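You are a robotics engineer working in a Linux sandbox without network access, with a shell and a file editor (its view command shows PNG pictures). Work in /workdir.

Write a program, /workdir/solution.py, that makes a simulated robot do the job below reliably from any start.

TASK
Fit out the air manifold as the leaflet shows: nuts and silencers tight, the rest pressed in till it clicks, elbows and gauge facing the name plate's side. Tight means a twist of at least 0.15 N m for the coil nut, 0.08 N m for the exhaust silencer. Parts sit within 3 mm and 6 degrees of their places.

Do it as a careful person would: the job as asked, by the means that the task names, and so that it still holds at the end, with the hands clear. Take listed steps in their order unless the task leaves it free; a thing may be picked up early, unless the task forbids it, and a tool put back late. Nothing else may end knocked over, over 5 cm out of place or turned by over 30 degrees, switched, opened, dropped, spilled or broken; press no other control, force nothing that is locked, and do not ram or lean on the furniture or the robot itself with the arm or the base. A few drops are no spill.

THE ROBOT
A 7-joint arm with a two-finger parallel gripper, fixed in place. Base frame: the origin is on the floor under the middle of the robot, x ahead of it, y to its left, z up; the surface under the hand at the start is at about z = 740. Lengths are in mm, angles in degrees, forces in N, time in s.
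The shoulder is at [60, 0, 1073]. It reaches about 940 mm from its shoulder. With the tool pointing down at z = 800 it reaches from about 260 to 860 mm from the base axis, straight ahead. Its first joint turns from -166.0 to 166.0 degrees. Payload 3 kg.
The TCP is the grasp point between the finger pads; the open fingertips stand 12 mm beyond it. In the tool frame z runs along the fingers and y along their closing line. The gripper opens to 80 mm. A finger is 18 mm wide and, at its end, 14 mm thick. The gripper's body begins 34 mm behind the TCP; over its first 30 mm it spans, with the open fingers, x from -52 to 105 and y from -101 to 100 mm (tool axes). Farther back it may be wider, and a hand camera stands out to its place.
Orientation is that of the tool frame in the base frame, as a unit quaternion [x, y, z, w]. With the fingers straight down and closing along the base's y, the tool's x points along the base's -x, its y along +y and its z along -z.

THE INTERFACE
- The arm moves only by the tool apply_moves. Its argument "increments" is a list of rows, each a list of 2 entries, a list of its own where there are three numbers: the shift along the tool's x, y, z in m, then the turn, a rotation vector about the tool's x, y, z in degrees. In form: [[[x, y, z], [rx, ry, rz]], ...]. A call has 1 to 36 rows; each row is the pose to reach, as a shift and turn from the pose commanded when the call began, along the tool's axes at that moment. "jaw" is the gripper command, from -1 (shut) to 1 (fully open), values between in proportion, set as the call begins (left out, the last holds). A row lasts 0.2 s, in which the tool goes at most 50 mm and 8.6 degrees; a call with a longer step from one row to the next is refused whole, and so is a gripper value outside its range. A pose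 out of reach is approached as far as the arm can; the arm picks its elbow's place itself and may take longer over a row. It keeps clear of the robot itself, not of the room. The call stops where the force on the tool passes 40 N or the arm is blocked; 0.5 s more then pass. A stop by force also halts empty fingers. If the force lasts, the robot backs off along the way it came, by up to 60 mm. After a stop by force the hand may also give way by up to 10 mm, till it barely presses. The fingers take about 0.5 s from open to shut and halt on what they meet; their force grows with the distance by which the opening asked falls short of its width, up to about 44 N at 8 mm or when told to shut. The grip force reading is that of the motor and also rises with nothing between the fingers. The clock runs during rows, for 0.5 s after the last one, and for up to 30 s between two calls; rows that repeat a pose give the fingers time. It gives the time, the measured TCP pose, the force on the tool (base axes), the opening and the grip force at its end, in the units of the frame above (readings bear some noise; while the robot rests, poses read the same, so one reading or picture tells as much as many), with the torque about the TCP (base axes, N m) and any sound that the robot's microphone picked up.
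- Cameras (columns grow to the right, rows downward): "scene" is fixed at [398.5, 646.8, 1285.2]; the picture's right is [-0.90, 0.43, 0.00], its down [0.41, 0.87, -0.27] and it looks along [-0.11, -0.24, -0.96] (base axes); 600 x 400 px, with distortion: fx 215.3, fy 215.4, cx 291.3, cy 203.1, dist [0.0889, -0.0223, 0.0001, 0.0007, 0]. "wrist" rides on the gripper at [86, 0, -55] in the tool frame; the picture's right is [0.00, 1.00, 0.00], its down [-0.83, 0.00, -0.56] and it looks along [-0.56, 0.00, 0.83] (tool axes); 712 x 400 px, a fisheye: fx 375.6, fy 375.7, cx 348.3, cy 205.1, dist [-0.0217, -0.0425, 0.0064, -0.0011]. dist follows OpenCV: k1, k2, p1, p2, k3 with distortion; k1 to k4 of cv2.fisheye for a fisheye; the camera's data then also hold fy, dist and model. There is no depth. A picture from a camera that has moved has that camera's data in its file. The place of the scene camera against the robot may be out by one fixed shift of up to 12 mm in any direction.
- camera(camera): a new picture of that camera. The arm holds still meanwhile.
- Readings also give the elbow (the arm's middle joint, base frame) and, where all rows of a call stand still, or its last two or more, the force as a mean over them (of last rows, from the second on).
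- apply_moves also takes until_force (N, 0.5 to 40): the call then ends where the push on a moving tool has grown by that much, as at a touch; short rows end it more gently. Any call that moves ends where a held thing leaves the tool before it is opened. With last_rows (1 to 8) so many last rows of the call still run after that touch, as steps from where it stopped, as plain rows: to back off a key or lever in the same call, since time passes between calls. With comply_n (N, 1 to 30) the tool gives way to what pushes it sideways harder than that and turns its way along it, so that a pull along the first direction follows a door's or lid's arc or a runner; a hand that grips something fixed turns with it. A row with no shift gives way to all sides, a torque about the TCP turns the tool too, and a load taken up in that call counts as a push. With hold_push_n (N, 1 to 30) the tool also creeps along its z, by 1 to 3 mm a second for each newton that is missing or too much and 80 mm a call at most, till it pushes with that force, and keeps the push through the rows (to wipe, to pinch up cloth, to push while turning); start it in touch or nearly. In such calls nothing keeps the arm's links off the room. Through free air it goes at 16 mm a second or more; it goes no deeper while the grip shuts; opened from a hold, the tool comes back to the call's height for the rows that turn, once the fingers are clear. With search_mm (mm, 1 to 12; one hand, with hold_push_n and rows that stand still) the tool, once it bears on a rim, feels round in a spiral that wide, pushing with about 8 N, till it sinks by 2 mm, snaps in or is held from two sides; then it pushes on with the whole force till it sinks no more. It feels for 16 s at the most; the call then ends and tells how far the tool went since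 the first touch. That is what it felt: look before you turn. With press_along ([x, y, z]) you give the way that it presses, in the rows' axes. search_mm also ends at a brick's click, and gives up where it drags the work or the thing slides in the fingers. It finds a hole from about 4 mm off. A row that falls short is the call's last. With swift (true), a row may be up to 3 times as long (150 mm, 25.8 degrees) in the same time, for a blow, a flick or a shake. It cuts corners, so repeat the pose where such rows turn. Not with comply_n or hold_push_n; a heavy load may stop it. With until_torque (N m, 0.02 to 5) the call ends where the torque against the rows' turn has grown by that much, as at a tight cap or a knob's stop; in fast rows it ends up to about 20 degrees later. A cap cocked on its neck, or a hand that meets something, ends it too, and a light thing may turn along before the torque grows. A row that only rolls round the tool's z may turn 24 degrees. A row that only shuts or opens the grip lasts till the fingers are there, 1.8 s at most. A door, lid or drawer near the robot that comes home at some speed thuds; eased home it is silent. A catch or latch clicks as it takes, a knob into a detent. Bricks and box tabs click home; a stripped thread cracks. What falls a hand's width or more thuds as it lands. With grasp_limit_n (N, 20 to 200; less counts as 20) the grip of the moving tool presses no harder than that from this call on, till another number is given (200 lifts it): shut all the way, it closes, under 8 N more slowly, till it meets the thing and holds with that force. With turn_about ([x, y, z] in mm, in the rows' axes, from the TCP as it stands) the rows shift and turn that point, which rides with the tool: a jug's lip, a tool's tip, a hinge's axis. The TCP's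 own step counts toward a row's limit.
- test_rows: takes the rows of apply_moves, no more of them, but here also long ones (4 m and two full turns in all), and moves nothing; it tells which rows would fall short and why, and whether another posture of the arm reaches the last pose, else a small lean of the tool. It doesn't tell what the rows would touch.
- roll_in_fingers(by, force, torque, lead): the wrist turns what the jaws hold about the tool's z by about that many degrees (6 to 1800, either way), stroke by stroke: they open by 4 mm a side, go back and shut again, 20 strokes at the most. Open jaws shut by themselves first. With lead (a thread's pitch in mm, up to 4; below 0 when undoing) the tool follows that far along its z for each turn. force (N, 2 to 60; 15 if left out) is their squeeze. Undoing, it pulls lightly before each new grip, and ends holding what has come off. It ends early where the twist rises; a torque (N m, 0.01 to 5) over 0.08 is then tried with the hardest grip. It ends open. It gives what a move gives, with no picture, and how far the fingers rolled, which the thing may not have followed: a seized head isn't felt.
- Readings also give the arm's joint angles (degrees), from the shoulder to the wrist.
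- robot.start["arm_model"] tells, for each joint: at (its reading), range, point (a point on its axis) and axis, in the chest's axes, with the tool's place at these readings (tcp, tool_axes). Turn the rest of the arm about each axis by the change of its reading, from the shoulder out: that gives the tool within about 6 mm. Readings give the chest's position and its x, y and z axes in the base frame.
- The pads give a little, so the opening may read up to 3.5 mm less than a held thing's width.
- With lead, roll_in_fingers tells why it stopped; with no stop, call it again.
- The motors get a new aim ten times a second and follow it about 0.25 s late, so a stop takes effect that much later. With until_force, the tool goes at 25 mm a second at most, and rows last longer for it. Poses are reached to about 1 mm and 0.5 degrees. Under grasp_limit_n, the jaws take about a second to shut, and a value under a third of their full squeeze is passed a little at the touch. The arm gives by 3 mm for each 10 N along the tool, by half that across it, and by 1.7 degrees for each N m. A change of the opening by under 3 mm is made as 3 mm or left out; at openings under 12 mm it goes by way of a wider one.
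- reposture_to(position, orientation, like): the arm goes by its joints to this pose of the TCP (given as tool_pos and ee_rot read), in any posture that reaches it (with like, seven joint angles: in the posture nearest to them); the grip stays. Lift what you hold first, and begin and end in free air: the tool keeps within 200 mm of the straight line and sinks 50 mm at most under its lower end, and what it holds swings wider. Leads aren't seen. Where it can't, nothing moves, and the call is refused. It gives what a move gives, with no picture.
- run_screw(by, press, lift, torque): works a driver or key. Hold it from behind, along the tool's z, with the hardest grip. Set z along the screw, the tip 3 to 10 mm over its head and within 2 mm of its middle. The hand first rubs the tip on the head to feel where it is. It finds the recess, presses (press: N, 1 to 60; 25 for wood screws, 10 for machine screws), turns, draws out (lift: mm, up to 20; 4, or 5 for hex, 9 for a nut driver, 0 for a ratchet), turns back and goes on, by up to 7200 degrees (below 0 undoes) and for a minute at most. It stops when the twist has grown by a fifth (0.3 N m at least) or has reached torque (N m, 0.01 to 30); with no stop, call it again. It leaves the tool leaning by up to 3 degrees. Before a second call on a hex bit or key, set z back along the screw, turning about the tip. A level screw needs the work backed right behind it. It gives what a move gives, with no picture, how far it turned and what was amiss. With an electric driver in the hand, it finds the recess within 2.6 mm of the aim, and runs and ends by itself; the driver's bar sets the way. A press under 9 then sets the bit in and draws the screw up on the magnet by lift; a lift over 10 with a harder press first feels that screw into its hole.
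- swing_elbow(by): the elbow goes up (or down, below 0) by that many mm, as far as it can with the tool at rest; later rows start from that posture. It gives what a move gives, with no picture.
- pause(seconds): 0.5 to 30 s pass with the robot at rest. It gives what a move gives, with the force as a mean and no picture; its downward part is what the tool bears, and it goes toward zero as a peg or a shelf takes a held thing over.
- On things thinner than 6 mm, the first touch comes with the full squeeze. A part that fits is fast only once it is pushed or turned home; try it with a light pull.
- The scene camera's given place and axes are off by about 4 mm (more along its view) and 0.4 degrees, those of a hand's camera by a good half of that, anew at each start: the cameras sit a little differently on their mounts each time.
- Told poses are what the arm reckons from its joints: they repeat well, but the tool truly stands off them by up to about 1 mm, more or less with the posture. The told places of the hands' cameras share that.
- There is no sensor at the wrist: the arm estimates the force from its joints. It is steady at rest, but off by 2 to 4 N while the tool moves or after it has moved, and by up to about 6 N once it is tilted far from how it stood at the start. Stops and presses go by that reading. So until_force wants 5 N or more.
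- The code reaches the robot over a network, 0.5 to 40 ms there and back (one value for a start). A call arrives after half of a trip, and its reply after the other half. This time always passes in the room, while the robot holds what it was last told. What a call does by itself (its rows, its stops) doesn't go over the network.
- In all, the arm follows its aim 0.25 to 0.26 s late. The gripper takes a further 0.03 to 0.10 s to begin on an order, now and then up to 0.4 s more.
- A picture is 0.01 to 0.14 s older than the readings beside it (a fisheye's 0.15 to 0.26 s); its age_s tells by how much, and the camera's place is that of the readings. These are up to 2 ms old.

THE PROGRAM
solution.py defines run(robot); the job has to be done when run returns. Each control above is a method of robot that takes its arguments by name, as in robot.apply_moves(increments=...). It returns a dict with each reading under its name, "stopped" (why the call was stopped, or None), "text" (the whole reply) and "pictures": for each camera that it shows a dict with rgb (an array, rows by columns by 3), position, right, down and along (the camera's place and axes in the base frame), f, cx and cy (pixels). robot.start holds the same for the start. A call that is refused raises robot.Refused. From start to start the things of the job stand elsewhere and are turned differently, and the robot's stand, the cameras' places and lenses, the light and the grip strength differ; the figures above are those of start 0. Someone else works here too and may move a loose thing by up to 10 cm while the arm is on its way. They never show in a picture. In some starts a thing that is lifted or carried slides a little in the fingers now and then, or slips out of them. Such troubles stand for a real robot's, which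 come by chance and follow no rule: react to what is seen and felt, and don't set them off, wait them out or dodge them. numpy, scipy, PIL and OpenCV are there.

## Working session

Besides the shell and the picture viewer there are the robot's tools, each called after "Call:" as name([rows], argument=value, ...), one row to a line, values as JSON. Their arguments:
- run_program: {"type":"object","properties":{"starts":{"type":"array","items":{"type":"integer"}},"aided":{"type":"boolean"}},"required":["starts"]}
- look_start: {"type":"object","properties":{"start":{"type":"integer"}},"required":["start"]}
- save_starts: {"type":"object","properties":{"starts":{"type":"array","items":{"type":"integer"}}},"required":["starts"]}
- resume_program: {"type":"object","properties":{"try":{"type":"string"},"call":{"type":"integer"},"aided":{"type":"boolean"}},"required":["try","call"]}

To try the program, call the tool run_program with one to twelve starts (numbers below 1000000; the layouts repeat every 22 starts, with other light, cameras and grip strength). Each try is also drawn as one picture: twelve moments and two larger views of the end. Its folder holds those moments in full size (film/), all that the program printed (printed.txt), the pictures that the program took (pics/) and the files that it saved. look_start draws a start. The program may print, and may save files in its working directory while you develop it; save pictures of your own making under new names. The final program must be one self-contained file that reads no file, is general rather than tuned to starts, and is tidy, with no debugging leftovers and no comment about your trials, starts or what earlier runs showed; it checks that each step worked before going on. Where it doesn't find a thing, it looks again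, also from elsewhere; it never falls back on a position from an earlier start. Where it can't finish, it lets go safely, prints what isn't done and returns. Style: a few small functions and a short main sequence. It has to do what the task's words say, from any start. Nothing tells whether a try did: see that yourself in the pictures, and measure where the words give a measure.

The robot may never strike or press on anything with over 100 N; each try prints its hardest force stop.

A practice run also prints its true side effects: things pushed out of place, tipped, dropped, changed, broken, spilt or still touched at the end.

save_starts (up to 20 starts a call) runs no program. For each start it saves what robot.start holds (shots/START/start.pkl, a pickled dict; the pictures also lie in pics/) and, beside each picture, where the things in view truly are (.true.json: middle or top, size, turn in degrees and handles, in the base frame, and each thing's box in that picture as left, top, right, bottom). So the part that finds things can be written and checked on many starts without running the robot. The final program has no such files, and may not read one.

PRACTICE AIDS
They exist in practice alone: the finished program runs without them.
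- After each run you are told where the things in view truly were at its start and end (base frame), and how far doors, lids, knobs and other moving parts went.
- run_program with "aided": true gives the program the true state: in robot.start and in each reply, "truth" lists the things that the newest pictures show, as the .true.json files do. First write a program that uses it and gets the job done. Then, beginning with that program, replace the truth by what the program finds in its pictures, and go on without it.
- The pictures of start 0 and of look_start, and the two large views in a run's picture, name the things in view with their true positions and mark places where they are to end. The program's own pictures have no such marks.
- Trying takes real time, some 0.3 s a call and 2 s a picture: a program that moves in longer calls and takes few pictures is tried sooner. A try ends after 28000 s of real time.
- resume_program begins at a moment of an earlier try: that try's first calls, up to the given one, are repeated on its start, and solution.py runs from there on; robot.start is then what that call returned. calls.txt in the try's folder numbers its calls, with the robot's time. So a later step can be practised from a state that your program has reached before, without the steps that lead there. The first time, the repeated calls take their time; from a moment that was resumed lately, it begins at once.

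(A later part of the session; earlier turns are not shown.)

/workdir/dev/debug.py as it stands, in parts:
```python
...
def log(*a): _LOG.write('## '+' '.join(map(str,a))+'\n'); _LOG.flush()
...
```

```bash
cd /workdir/dev; cat > lg.sh <<'E'
# sh lg.sh RUN FROM TO : the log between two call numbers, without the idle calls
awk -v a=$2 -v b=$3 '/^[0-9]/{n=$1} n>=a && n<=b' /workdir/runs/$1*/log.txt | grep -v "_picture<" | grep -v "fit <listcomp>" | sed 's/: the force on the tool changed.*/ FORCE/; s/tool axes //; s/the twist at the wrist //' | cut -c1-${4:-190}
E
grep -n "^## \(MOVE\|Trying\|survey\)" ../runs/016_start68/log.txt | cut -c1-170; sh lg.sh 016 78 135
```

```text
74:## survey 91.8 cpu 23 fix [ 0.5  2.2  2.9  0.   0.3 -0.1] parts 18 {}
75:## MOVE silencer [427.4 157.4 748.4] -> rack [480.8 350.  760. ] w 15 lean -50 43 cost 6.3 cpu 24
98:## MOVE silencer [481.1 351.3 770.3] -> block [588.1   3.4 772.8] w 15 lean 0 0 cost 0.2 cpu 25
132:## MOVE coil [320.4  66.1 756.1] -> block [579.1 120.4 772.9] w 28 lean -30 -30 cost 2.1 cpu 27
160:## MOVE nut [477.9 201.4 746.1] -> block [579.  120.4 804.9] w 22.6 lean 0 0 cost 6.9 cpu 28
173:## Trying again: the arm was stopped on its way.
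180:## MOVE nut [478.5 141.1 746.1] -> block [579.  120.4 804.9] w 22.6 lean 0 0 cost 7.0 cpu 30
190:## Trying again: the hand was stopped.
198:## MOVE nut [ 662.6 -371.7  745.9] -> block [579.  120.4 804.9] w 22.6 lean 0 0 cost 7.0 cpu 33
209:## Trying again: the arm was stopped on its way.
216:## MOVE nut [ 697.9 -199.8  745.9] -> block [579.  120.4 804.9] w 22.6 lean 0 0 cost 7.0 cpu 35
250:## Trying again: the nut is not fast in its seat.
253:## MOVE nut [579.1 120.2 811.2] -> block [579.  120.4 804.9] w 22.6 lean 0 0 cost 6.8 cpu 35
263:## Trying again: the hand was stopped.
266:## MOVE nut [479.4 142.8 746.1] -> block [579.  120.4 804.9] w 22.6 lean 0 0 cost 7.0 cpu 37
295:## MOVE plug [ 348.  -136.1  753. ] -> plug rack [ 585.  -241.8  756. ] w 31 lean 30 -60 cost 12.8 cpu 39
301:## Trying again: the plug is no longer where it was.
304:## MOVE plug [ 357.8 -132.5  753. ] -> plug rack [ 585.1 -179.8  756. ] w 31 lean 30 -60 cost 12.8 cpu 41
326:## MOVE plug [ 584.8 -182.3  763.8] -> block [610.  120.4 786.9] w 26 lean 0 0 cost 1.9 cpu 42
358:## Trying again: the plug is not fast in its seat.
361:## MOVE plug [613.3 120.3 797.6] -> block [610.  120.4 786.9] w 26 lean 0 -1 cost 2.7 cpu 43
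367:## Trying again: the plug is no longer where it was.
370:## MOVE plug [400.3  85.4 753. ] -> plug rack [ 585.  -241.8  756. ] w 31 lean 25 -65 cost 16.7 cpu 44
395:## MOVE plug [ 587.5 -243.1  764.1] -> block [610.  120.4 786.9] w 26 lean 0 0 cost 1.6 cpu 45
416:## Trying again: the plug did not go into its hole.
429:## MOVE plug [ 742.  -154.7  752.9] -> table [ 330.  -394.7  752.9] w 31 lean 0 0 cost 9.3 cpu 50
448:## MOVE plug [ 331.1 -384.8  752.9] -> plug rack [ 585.1 -179.8  756. ] w 31 lean 25 -65 cost 13.4 cpu 53
460:## Trying again: the hand was stopped.
463:## MOVE plug [ 570.6 -352.2  757.1] -> table [ 323.3 -388.   764.9] w 31 lean 30 -60 cost 17.5 cpu 55
467:## Trying again: the arm was stopped on its way.
470:## MOVE plug [ 570.6 -352.2  757.1] -> table [ 323.3 -388.   764.9] w 31 lean 30 -60 cost 17.8 cpu 58
493:## MOVE plug [ 337.4 -387.1  752.9] -> table [ 535.  -377.5  752.9] w 31 lean 0 0 cost 8.8 cpu 61
512:## MOVE plug [ 532.7 -387.8  752.9] -> plug rack [ 585.  -241.8  756. ] w 31 lean -50 40 cost 17.6 cpu 65
522:## Trying again: the hand was stopped.
## picture 79 sight
##   fit sight silencer [-0.9 -0.1  0.7] [ 0.1 -0.5 -0.1] agree 0.41
##   fit sight rack [-0.  -0.   1.9] [0.  0.1 0. ] agree 0.43
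80 t116.6 move<insert<stand_in_rack [478.5, 341.1, 793.5] F[-0.2, -0.9, -1.0] gap 13.8 q7 -149 joints allow a turn about the tool's z of: [340.0, -60.0]
81 t117.9 move<insert<stand_in_rack [478.8, 341.2, 784.4] F[1.3, -0.2, 1.4] gap 13.8 q7 -150 joints allow a turn about the tool's z of: [340.0, -60.0]
82 t118.8 move<grip<let_go [478.7, 341.3, 784.2] F[1.2, -0.2, 1.8] gap 19.8 q7 -150 joints allow a turn about the tool's z of: [340.0, -60.0]
83 t120.3 move<let_go<stand_in_rack [478.3, 341.4, 829.4] F[1.0, 0.0, 0.7] gap 19.8 q7 -143 joints allow a turn about the tool's z of: [340.0, -70.0]
## MOVE silencer [481.1 351.3 770.3] -> block [588.1   3.4 772.8] w 15 lean 0 0 cost 0.2 cpu 25
84 t121.5 move<grip<take [478.4, 341.3, 829.5] F[1.2, 0.2, 0.5] gap 54.9 q7 -143 joints allow a turn about the tool's z of: [340.0, -70.0]
85 t123.7 swing<travel<take [474.4, 352.7, 824.6] F[1.1, -1.3, 0.2] gap 54.9 q7 -88 
86 t125.6 swing<travel<take [481.3, 351.2, 820.0] F[2.6, -1.9, -1.1] gap 54.9 q7 -35 
## picture 88 take
##   fit take silencer [ 0.4 -0.1 -0.2] [ 0.1 -2.3 -0.8] agree 0.34
89 t128.6 move<take<take [480.4, 350.4, 820.2] F[0.6, -0.5, -0.8] gap 24.8 q7 -35 joints allow a turn about the tool's z of: [190.0, -210.0]
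90 t130.5 move<take<take [480.7, 350.3, 785.0] F[0.3, 0.7, -0.3] gap 24.8 q7 -35 joints allow a turn about the tool's z of: [190.0, -210.0]
91 t131.4 move<grip<take [480.7, 350.3, 785.0] F[0.0, 0.8, -0.1] gap 13.9 q7 -35 joints allow a turn about the tool's z of: [190.0, -210.0]
92 t133.2 move<go_straight<travel [480.8, 349.4, 890.6] F[1.0, 0.4, -0.8] gap 13.9 q7 -35 joints allow a turn about the tool's z of: [160.0, -210.0]
93 t135.8 swing<travel<insert [587.7, 3.4, 890.3] F[0.1, 0.2, -1.6] gap 13.9 q7 -116 
94 t137.1 move<go_straight<travel [588.3, 3.5, 810.4] F[0.9, -0.3, -0.2] gap 13.9 q7 -115 joints allow a turn about the tool's z of: [280.0, -130.0]
## picture 96 sight
##   fit sight silencer [-0.5  0.2  0.2] [-0.   1.4  0. ] agree 0.52
##   fit sight block [-0.  -0.   0.1] [-0. -0. -0.] agree 0.51
97 t139.1 move<insert<seat_part [588.5, 3.2, 809.2] F[-1.1, -0.5, 0.2] gap 13.9 q7 -118 joints allow a turn about the tool's z of: [280.0, -130.0]
98 t140.4 move<insert<seat_part [588.3, 3.0, 803.3] F[-0.3, -1.6, 0.5] gap 13.9 q7 -118 joints allow a turn about the tool's z of: [280.0, -130.0] | stopped in row 4 FORCE
99 t146.1 screw_tight<seat_part<fit_part [587.7, 2.7, 803.5] F[0.5, -0.3, -2.7] gap 24.1 q7 -61 fingers rolled: 60.0 | strokes: 1
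100 t152.4 screw_tight<seat_part<fit_part [587.3, 3.4, 803.5] F[0.4, -0.3, -2.3] gap 24.1 q7 -6 fingers rolled: 60.0 | strokes: 1
101 t159.8 screw_tight<seat_part<fit_part [588.3, 4.1, 803.3] F[0.0, -0.5, 0.3] gap 24.1 q7 83 fingers rolled: 100.0 | strokes: 2
102 t172.3 screw_tight<seat_part<fit_part [588.4, 3.1, 803.0] F[0.2, 0.3, -0.3] gap 24.1 q7 118 fingers rolled: 100.0 | strokes: 2
103 t193.4 screw_tight<seat_part<fit_part [588.2, 3.1, 802.7] F[0.9, 0.1, -0.1] gap 24.1 q7 93 fingers rolled: 150.0 | strokes: 3
104 t207.2 screw_tight<seat_part<fit_part [588.3, 3.0, 802.6] F[0.9, -0.8, -0.7] gap 23.1 q7 118 fingers rolled: 150.0 | strokes: 2
105 t232.2 screw_tight<seat_part<fit_part [587.9, 3.3, 802.7] F[-0.7, -0.3, -0.9] gap 24.1 q7 17 fingers rolled: 240.0 | strokes: 3
106 t258.9 screw_tight<seat_part<fit_part [588.1, 3.2, 802.3] F[0.3, 0.1, -0.7] gap 24.2 q7 17 fingers rolled: 360.0 | strokes: 4
107 t283.7 screw_tight<seat_part<fit_part [587.6, 3.4, 802.5] F[1.0, 0.7, -1.0] gap 24.1 q7 9 fingers rolled: 212.0 | strokes: 4 | stopped: rose to the torque asked for
108 t285.2 move<let_go<seat_part [587.7, 3.1, 847.2] F[0.0, 0.3, -0.7] gap 24.1 q7 10 joints allow a turn about the tool's z of: [150.0, -260.0]
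109 t286.1 move<grip<seat_part [587.8, 3.0, 847.3] F[0.0, 0.2, -0.8] gap 60.1 q7 10 joints allow a turn about the tool's z of: [150.0, -260.0]
## picture 111 seat_part
##   fit seat_part silencer [ 0.1 -0.  -0.5] [ 0.1 -0.4 -5.4] agree 0.50
##   presence seat_part silencer [0.62, 0.97]
## MOVE coil [320.4  66.1 756.1] -> block [579.1 120.4 772.9] w 28 lean -30 -30 cost 2.1 cpu 27
112 t288.3 move<grip<take [587.8, 3.0, 847.2] F[0.0, 0.2, -0.9] gap 68.1 q7 10 joints allow a turn about the tool's z of: [150.0, -260.0]
113 t289.0 move<go_straight<travel [587.6, 3.1, 850.5] F[-0.4, 0.1, -1.7] gap 68.1 q7 10 joints allow a turn about the tool's z of: [150.0, -260.0]
114 t290.7 swing<travel<take [309.3, 74.2, 849.6] F[1.0, -0.3, 1.3] gap 68.1 q7 20 
115 t291.8 move<go_straight<travel [309.5, 73.6, 800.0] F[0.8, 1.0, -0.1] gap 68.1 q7 13 joints allow a turn about the tool's z of: [100.0, -220.0]
## picture 117 take
##   fit take coil [ 0.5 -0.3  0.3] [ 0.   0.  -0.1] agree 0.43
118 t294.1 move<take<take [309.3, 73.7, 800.1] F[0.9, 0.8, -0.2] gap 38.1 q7 13 joints allow a turn about the tool's z of: [100.0, -220.0]
119 t296.2 move<take<take [308.9, 74.1, 764.9] F[0.9, 0.3, 0.9] gap 38.1 q7 8 joints allow a turn about the tool's z of: [110.0, -290.0]
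120 t297.1 move<grip<take [308.7, 74.1, 764.8] F[1.5, -0.1, 0.6] gap 27.9 q7 8 joints allow a turn about the tool's z of: [110.0, -290.0]
121 t298.8 move<go_straight<travel [308.5, 74.0, 850.4] F[-0.3, 1.7, -1.0] gap 27.9 q7 20 joints allow a turn about the tool's z of: [100.0, -230.0]
122 t300.3 swing<travel<insert [456.8, 102.6, 867.5] F[0.4, 0.4, -1.3] gap 27.9 q7 14 
123 t301.9 swing<travel<insert [580.4, 120.8, 860.1] F[-0.2, -0.8, -0.9] gap 27.9 q7 8 
124 t302.6 move<go_straight<travel [580.7, 120.6, 845.7] F[1.2, -0.8, -2.3] gap 27.9 q7 8 joints allow a turn about the tool's z of: [120.0, -250.0]
## picture 126 sight
##   fit sight coil [-0.9 -0.   0.6] [ 0.  -0.1 -0.2] agree 0.35
##   fit sight block [-0.  -0.1  0. ] [-0.1  0.   0. ] agree 0.61
127 t304.6 move<insert<seat_part [580.2, 120.2, 844.5] F[1.7, 0.1, -0.9] gap 27.9 q7 8 joints allow a turn about the tool's z of: [120.0, -250.0]
128 t308.9 move<insert<seat_part [580.1, 119.9, 798.4] F[0.3, -1.0, 1.1] gap 27.9 q7 7 joints allow a turn about the tool's z of: [140.0, -250.0] | stopped in row 17 FORCE
129 t310.1 move<grip<let_go [580.1, 120.0, 798.4] F[0.3, -0.8, 0.8] gap 33.0 q7 7 joints allow a turn about the tool's z of: [140.0, -250.0]
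130 t311.6 move<let_go<seat_part [579.7, 120.1, 843.5] F[0.7, -0.3, -0.8] gap 33.0 q7 8 joints allow a turn about the tool's z of: [120.0, -250.0]
131 t312.5 move<grip<seat_part [580.2, 120.4, 843.4] F[0.7, -1.1, -1.7] gap 60.1 q7 8 joints allow a turn about the tool's z of: [120.0, -250.0]
## picture 133 seat_part
##   fit seat_part coil [-0.2  0.2 -0. ] [-0.4  0.1 -0.4] agree 0.42
##   presence seat_part coil [0.57, 0.94]
## MOVE nut [477.9 201.4 746.1] -> block [579.  120.4 804.9] w 22.6 lean 0 0 cost 6.9 cpu 28
134 t315.2 move<grip<take [580.2, 120.4, 843.4] F[0.5, -1.3, -1.6] gap 63.1 q7 8 joints allow a turn about the tool's z of: [120.0, -250.0]
135 t316.0 move<go_straight<travel [580.0, 120.3, 850.2] F[0.8, -0.4, -0.4] gap 63.1 q7 8 joints allow a turn about the tool's z of: [120.0, -260.0]
```

```bash
cd /workdir/dev && sed -i "s/s\/tool axes \/\/;/s\/tool axes \/\/; s\/joints allow a turn[^]]*]\/\/;/" lg.sh && cat lg.sh | tail -1 && sh lg.sh 016 136 250 220
```

```text
awk -v a=$2 -v b=$3 '/^[0-9]/{n=$1} n>=a && n<=b' /workdir/runs/$1*/log.txt | grep -v "_picture<" | grep -v "fit <listcomp>" | sed 's/: the force on the tool changed.*/ FORCE/; s/tool axes //; s/joints allow a turn[^]]*]//; s/the twist at the wrist //' | cut -c1-${4:-190}
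136 t317.8 swing<travel<take [477.6, 201.4, 850.0] F[-0.6, -0.7, -0.4] gap 63.1 q7 20 
137 t318.9 move<go_straight<travel [478.2, 201.0, 798.8] F[1.3, 0.6, 0.7] gap 63.1 q7 19 
## picture 139 take
##   fit take nut [1.3 0.2 0. ] [ 0.   0.  -0.8] agree 0.50
140 t320.8 move<take<take [476.8, 201.5, 798.7] F[0.3, -1.0, -1.7] gap 33.0 q7 19 
141 t323.3 move<take<take [476.9, 201.4, 754.1] F[0.5, 1.2, -0.5] gap 33.0 q7 19 
142 t324.2 move<grip<take [476.8, 201.4, 754.1] F[0.4, 1.3, -0.3] gap 22.0 q7 20 
143 t325.8 move<go_straight<travel [476.8, 201.0, 850.8] F[-0.1, 0.3, -0.3] gap 22.0 q7 19 
144 t327.3 swing<travel<insert [517.1, 175.7, 850.7] F[-1.0, 0.3, -1.4] gap 0.0 q7 -5 stopped: the held thing left the tool; the commanded pose is now the measured one
## Trying again: the arm was stopped on its way.
145 t328.5 move<grip<let_go [517.1, 176.0, 850.6] F[-0.7, -0.4, -1.1] gap 4.0 q7 -5 
146 t330.0 move<let_go<free_the_hand [516.7, 175.8, 895.4] F[0.1, 1.0, -0.9] gap 4.0 q7 -5  | heard: thud, thud
147 t331.7 move<grip<look_down_at [516.7, 175.8, 895.3] F[0.1, 1.3, -1.1] gap 80.0 q7 -5 
148 t333.5 swing<travel<look_down_at [516.3, 155.2, 851.7] F[2.3, 0.5, 0.1] gap 80.0 q7 -0 
## picture 150 look_down_at
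## MOVE nut [478.5 141.1 746.1] -> block [579.  120.4 804.9] w 22.6 lean 0 0 cost 7.0 cpu 30
151 t335.9 move<grip<take [516.4, 155.2, 851.8] F[2.5, 0.1, -0.1] gap 63.1 q7 -0 
152 t338.0 swing<travel<take [478.8, 141.3, 799.4] F[0.5, 0.0, -0.2] gap 63.1 q7 21 
## picture 154 take
##   fit take nut [0.6 0.4 0. ] [-0.   0.   0.8] agree 0.48
155 t340.1 move<take<take [478.9, 141.3, 799.2] F[0.5, -0.1, -0.3] gap 33.0 q7 21 
156 t342.6 move<take<take [478.0, 141.9, 754.5] F[-0.8, -0.2, -0.7] gap 33.0 q7 21 
157 t343.5 move<grip<take [477.9, 141.9, 754.4] F[-1.0, -0.1, -0.6] gap 21.8 q7 21 
158 t345.0 move<go_straight<travel [477.5, 141.3, 832.5] F[0.2, -0.8, -1.4] gap 0.0 q7 21  | stopped in row 5: the held thing left the tool; the commanded pose is now the measured one
## Trying again: the hand was stopped.
159 t345.9 move<grip<let_go [477.7, 141.4, 832.5] F[0.4, -0.7, -1.4] gap 4.0 q7 21 
160 t347.4 move<let_go<free_the_hand [477.2, 141.1, 877.7] F[-0.6, -0.7, -2.1] gap 4.0 q7 21 
161 t348.7 move<grip<look_down_at [477.3, 141.1, 877.6] F[-0.4, -0.7, -2.0] gap 80.0 q7 21 
162 t351.2 swing<travel<look_down_at [646.8, -44.7, 867.9] F[0.2, 1.4, -0.6] gap 80.0 q7 -20 
163 t352.9 swing<travel<look_down_at [681.3, -336.9, 851.4] F[1.6, 0.4, -0.8] gap 80.0 q7 -61 
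## picture 165 look_down_at
## MOVE nut [ 662.6 -371.7  745.9] -> block [579.  120.4 804.9] w 22.6 lean 0 0 cost 7.0 cpu 33
166 t357.9 move<grip<take [682.2, -336.8, 851.6] F[1.1, 0.0, -1.7] gap 63.1 q7 -61 
167 t360.4 swing<travel<take [662.4, -371.7, 799.4] F[-0.9, -0.8, 0.1] gap 63.1 q7 10 
## picture 169 take
##   fit take nut [0.5 0.4 0. ] [ 0.  -0.  -1.2] agree 0.46
170 t362.6 move<take<take [662.3, -370.6, 798.9] F[0.4, -1.5, -0.6] gap 33.0 q7 10 
171 t365.1 move<take<take [662.8, -371.0, 753.6] F[0.9, 0.0, -1.0] gap 33.0 q7 10 
172 t366.0 move<grip<take [662.9, -371.0, 753.7] F[0.8, -0.3, -1.0] gap 21.6 q7 10 
173 t367.2 move<go_straight<travel [662.3, -370.9, 803.5] F[1.5, 0.1, -0.8] gap 21.6 q7 10 
174 t368.6 swing<travel<insert [695.1, -162.8, 825.0] F[3.3, 6.5, 0.2] gap 0.0 q7 -10 stopped: the held thing left the tool; the commanded pose is now the measured one
## Trying again: the arm was stopped on its way.
175 t370.2 move<grip<let_go [693.9, -163.9, 825.5] F[1.0, 1.2, -0.5] gap 4.0 q7 -10 
176 t371.7 move<let_go<free_the_hand [690.8, -175.4, 868.1] F[-0.1, 0.2, -1.3] gap 4.0 q7 -9 
177 t372.9 move<grip<look_down_at [690.9, -175.4, 868.1] F[0.3, 0.4, -1.2] gap 80.0 q7 -9 
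178 t375.8 swing<travel<look_down_at [651.6, -182.2, 886.0] F[0.7, -0.2, -0.1] gap 80.0 q7 79 
## picture 180 look_down_at
## MOVE nut [ 697.9 -199.8  745.9] -> block [579.  120.4 804.9] w 22.6 lean 0 0 cost 7.0 cpu 35
181 t378.9 move<grip<take [651.3, -181.8, 885.5] F[0.5, -0.9, -0.5] gap 63.1 q7 79 
182 t383.6 swing<travel<take [697.7, -199.6, 798.8] F[-0.3, -0.9, -0.5] gap 63.1 q7 -86 
## picture 184 take
##   fit take nut [0.4 0.3 0. ] [-0.   0.  -0.3] agree 0.52
185 t385.6 move<take<take [697.8, -199.4, 798.8] F[-0.2, -0.8, -0.6] gap 33.0 q7 -86 
186 t388.1 move<take<take [697.0, -200.4, 753.7] F[-0.3, 0.3, -0.5] gap 33.0 q7 -86 
187 t389.0 move<grip<take [697.0, -200.4, 753.7] F[-0.2, 0.5, -0.5] gap 21.8 q7 -86 
188 t391.1 move<go_straight<travel [697.0, -200.0, 890.7] F[1.3, 0.5, -1.5] gap 21.8 q7 -86 
189 t393.6 swing<travel<insert [579.4, 118.9, 889.8] F[1.5, 0.0, -1.6] gap 21.8 q7 -127 
190 t395.4 move<go_straight<travel [578.7, 120.1, 834.3] F[1.1, 1.5, -0.7] gap 21.8 q7 -126 
## picture 192 sight
##   fit sight nut [-0.4  0.4  1.1] [-0.  -0.3 -0. ] agree 0.63
##   fit sight block [-0.1  0.1  0. ] [-0.1  0.   0.1] agree 0.61
193 t397.4 move<insert<seat_part [579.5, 119.1, 833.9] F[-0.5, -0.5, -1.1] gap 21.8 q7 -126 
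194 t398.7 move<insert<seat_part [579.6, 120.1, 827.8] F[-0.1, 0.1, 0.2] gap 21.8 q7 -126  | stopped in row 4 FORCE
195 t404.4 screw_tight<seat_part<fit_part [578.8, 119.5, 827.7] F[0.6, -0.2, 0.1] gap 35.1 q7 -67 fingers rolled: 60.0 | strokes: 1
196 t410.7 screw_tight<seat_part<fit_part [578.8, 120.0, 827.8] F[-0.9, 0.3, 0.5] gap 35.1 q7 -11 fingers rolled: 60.0 | strokes: 1
197 t417.8 screw_tight<seat_part<fit_part [578.6, 119.9, 827.4] F[-0.3, 0.7, -0.8] gap 35.1 q7 82 fingers rolled: 100.0 | strokes: 2
198 t430.4 screw_tight<seat_part<fit_part [578.8, 119.8, 827.4] F[1.1, -0.8, -1.1] gap 34.8 q7 112 fingers rolled: 100.0 | strokes: 2
199 t451.8 screw_tight<seat_part<fit_part [579.1, 120.0, 827.4] F[-1.1, -0.1, -2.2] gap 34.8 q7 88 fingers rolled: 150.0 | strokes: 3
200 t465.5 screw_tight<seat_part<fit_part [579.0, 119.8, 827.1] F[0.8, -1.6, -0.5] gap 34.8 q7 117 fingers rolled: 150.0 | strokes: 2
201 t490.3 screw_tight<seat_part<fit_part [578.8, 120.2, 825.8] F[0.4, -0.1, -1.7] gap 34.8 q7 12 fingers rolled: 240.0 | strokes: 3
202 t517.0 screw_tight<seat_part<fit_part [578.9, 120.3, 824.9] F[1.0, 0.3, -0.4] gap 34.8 q7 14 fingers rolled: 360.0 | strokes: 4
203 t543.7 screw_tight<seat_part<fit_part [579.8, 120.3, 824.2] F[0.7, -0.5, 0.3] gap 34.8 q7 14 fingers rolled: 360.0 | strokes: 4
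204 t580.3 screw_tight<seat_part<fit_part [578.8, 120.3, 824.0] F[0.3, 0.0, -1.1] gap 34.6 q7 -22 fingers rolled: 500.0 | strokes: 5
205 t581.8 move<let_go<seat_part [578.0, 120.4, 868.5] F[-0.7, 0.0, -1.7] gap 34.6 q7 -22 
206 t582.7 move<grip<seat_part [578.9, 120.6, 868.8] F[0.1, -0.9, -0.1] gap 59.5 q7 -22 
## picture 208 seat_part
##   fit seat_part nut [-0.  -0.3 -0.4] [-0. -0.  2.] agree 0.63
##   presence seat_part nut [0.62, 0.97]
## Trying again: the nut is not fast in its seat.
209 t584.6 move<grip<let_go [578.9, 120.7, 868.8] F[0.0, -0.9, 0.0] gap 64.6 q7 -22 
210 t586.2 move<let_go<free_the_hand [578.4, 120.6, 914.3] F[-0.7, 1.0, -0.8] gap 64.6 q7 -22 
## MOVE nut [579.1 120.2 811.2] -> block [579.  120.4 804.9] w 22.6 lean 0 0 cost 6.8 cpu 35
211 t587.5 move<grip<take [578.5, 120.6, 914.4] F[-0.8, 0.6, -1.1] gap 61.6 q7 -22 
212 t590.2 swing<travel<take [579.8, 119.9, 854.5] F[0.8, 0.0, -0.7] gap 61.6 q7 -105 
## picture 214 take
##   fit take nut [-0.1  0.1  0.1] [ 0.1  0.5 -0.2] agree 0.58
215 t593.2 move<take<take [579.0, 120.9, 854.4] F[1.5, -1.1, 0.1] gap 32.6 q7 -105 
216 t595.3 move<take<take [579.1, 120.4, 819.2] F[0.9, 0.2, -0.4] gap 32.6 q7 -105 
217 t596.2 move<grip<take [578.9, 120.3, 819.2] F[0.4, 0.2, -0.5] gap 22.0 q7 -105 
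218 t597.1 move<go_straight<travel [578.8, 120.2, 849.8] F[1.1, -1.3, -1.4] gap 0.0 q7 -104  | stopped in row 2: the held thing left the tool; the commanded pose is now the measured one
## Trying again: the hand was stopped.
219 t598.0 move<grip<let_go [579.0, 120.2, 849.7] F[1.4, -0.5, -1.0] gap 4.0 q7 -104 
220 t599.5 move<let_go<free_the_hand [578.5, 120.2, 894.4] F[0.7, 0.1, -1.2] gap 4.0 q7 -105 
## MOVE nut [479.4 142.8 746.1] -> block [579.  120.4 804.9] w 22.6 lean 0 0 cost 7.0 cpu 37
221 t600.8 move<grip<take [578.7, 120.2, 894.4] F[0.5, 0.0, -1.2] gap 62.8 q7 -105 
222 t604.7 swing<travel<take [479.2, 142.9, 850.2] F[-0.1, -0.2, 1.8] gap 62.8 q7 24 
223 t605.8 move<go_straight<travel [479.3, 142.6, 798.7] F[-0.4, -0.3, -1.7] gap 62.8 q7 23 
## picture 225 take
##   fit take nut [1.4 1.  0. ] [-0.   0.  -1.3] agree 0.46
226 t608.2 move<take<take [478.1, 144.0, 799.0] F[1.2, -0.7, -0.7] gap 32.8 q7 23 
227 t610.7 move<take<take [478.0, 144.2, 754.2] F[1.3, 1.7, -0.2] gap 32.8 q7 25 
228 t611.6 move<grip<take [478.0, 144.2, 754.1] F[1.5, 1.9, -0.4] gap 21.7 q7 25 
229 t613.2 move<go_straight<travel [477.6, 144.1, 849.9] F[-0.3, -1.2, -2.9] gap 21.7 q7 24 
230 t614.4 swing<travel<insert [579.4, 121.1, 850.4] F[-0.8, 0.3, -2.2] gap 21.7 q7 44 
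231 t615.1 move<go_straight<travel [579.3, 120.6, 835.7] F[-0.3, 0.8, -1.3] gap 21.7 q7 44 
## picture 233 sight
##   fit sight nut [0.1 0.3 0.8] [ 0.1  0.6 -0. ] agree 0.57
##   fit sight block [-0.2 -0.6 -0.3] [-0.1  0.   0.1] agree 0.55
234 t617.0 move<insert<seat_part [578.3, 119.4, 833.8] F[0.8, -0.5, -1.4] gap 21.7 q7 44 
235 t618.2 move<insert<seat_part [578.7, 119.4, 832.2] F[1.7, -1.0, -0.1] gap 21.7 q7 44  | stopped in row 3 FORCE
236 t635.3 move<push<insert [584.6, 119.0, 830.3] F[0.6, 2.8, 5.8] gap 21.6 q7 44  | the tool went since the first touch: [5.9, -0.6, -2.1]
237 t641.0 screw_tight<seat_part<fit_part [581.6, 110.2, 827.4] F[0.1, 0.1, -0.4] gap 34.8 q7 97 fingers rolled: 60.0 | strokes: 1
238 t654.1 screw_tight<seat_part<fit_part [577.9, 120.6, 827.6] F[1.7, -0.6, -0.4] gap 33.9 q7 86 fingers rolled: 60.0 | strokes: 2
239 t680.8 screw_tight<seat_part<fit_part [578.3, 120.0, 827.3] F[0.3, 0.3, -1.6] gap 34.3 q7 37 fingers rolled: 53.0 | strokes: 4 | stopped: rose to the torque asked for
240 t682.3 move<let_go<seat_part [577.9, 120.0, 871.7] F[-0.5, -0.4, -1.1] gap 34.3 q7 40 
241 t683.2 move<grip<seat_part [578.2, 119.8, 872.4] F[-0.1, -0.1, -1.8] gap 60.3 q7 40 
## picture 243 seat_part
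##   fit seat_part nut [0.2 0.1 0.3] [-0.2  0.   0.8] agree 0.59
##   presence seat_part nut [0.65, 0.97]
## MOVE plug [ 348.  -136.1  753. ] -> plug rack [ 585.  -241.8  756. ] w 31 lean 30 -60 cost 12.8 cpu 39
244 t686.6 move<grip<take [578.2, 119.8, 872.4] F[-0.1, 0.0, -1.7] gap 71.2 q7 40 
245 t690.2 swing<travel<take [481.0, -32.4, 822.0] F[0.0, -1.3, -1.8] gap 71.2 q7 -77 
246 t693.6 swing<travel<take [354.5, -132.7, 802.0] F[2.4, 1.0, -0.7] gap 71.2 q7 -194 
## picture 248 take
## Trying again: the plug is no longer where it was.
249 t696.0 move<grip<let_go [354.5, -132.7, 802.0] F[1.6, 0.9, 0.0] gap 76.3 q7 -194 
250 t697.5 move<let_go<free_the_hand [354.1, -132.5, 847.4] F[2.2, 0.8, -0.5] gap 76.3 q7 -200 
## MOVE plug [ 357.8 -132.5  753. ] -> plug rack [ 585.1 -179.8  756. ] w 31 lean 30 -60 cost 12.8 cpu 41
```

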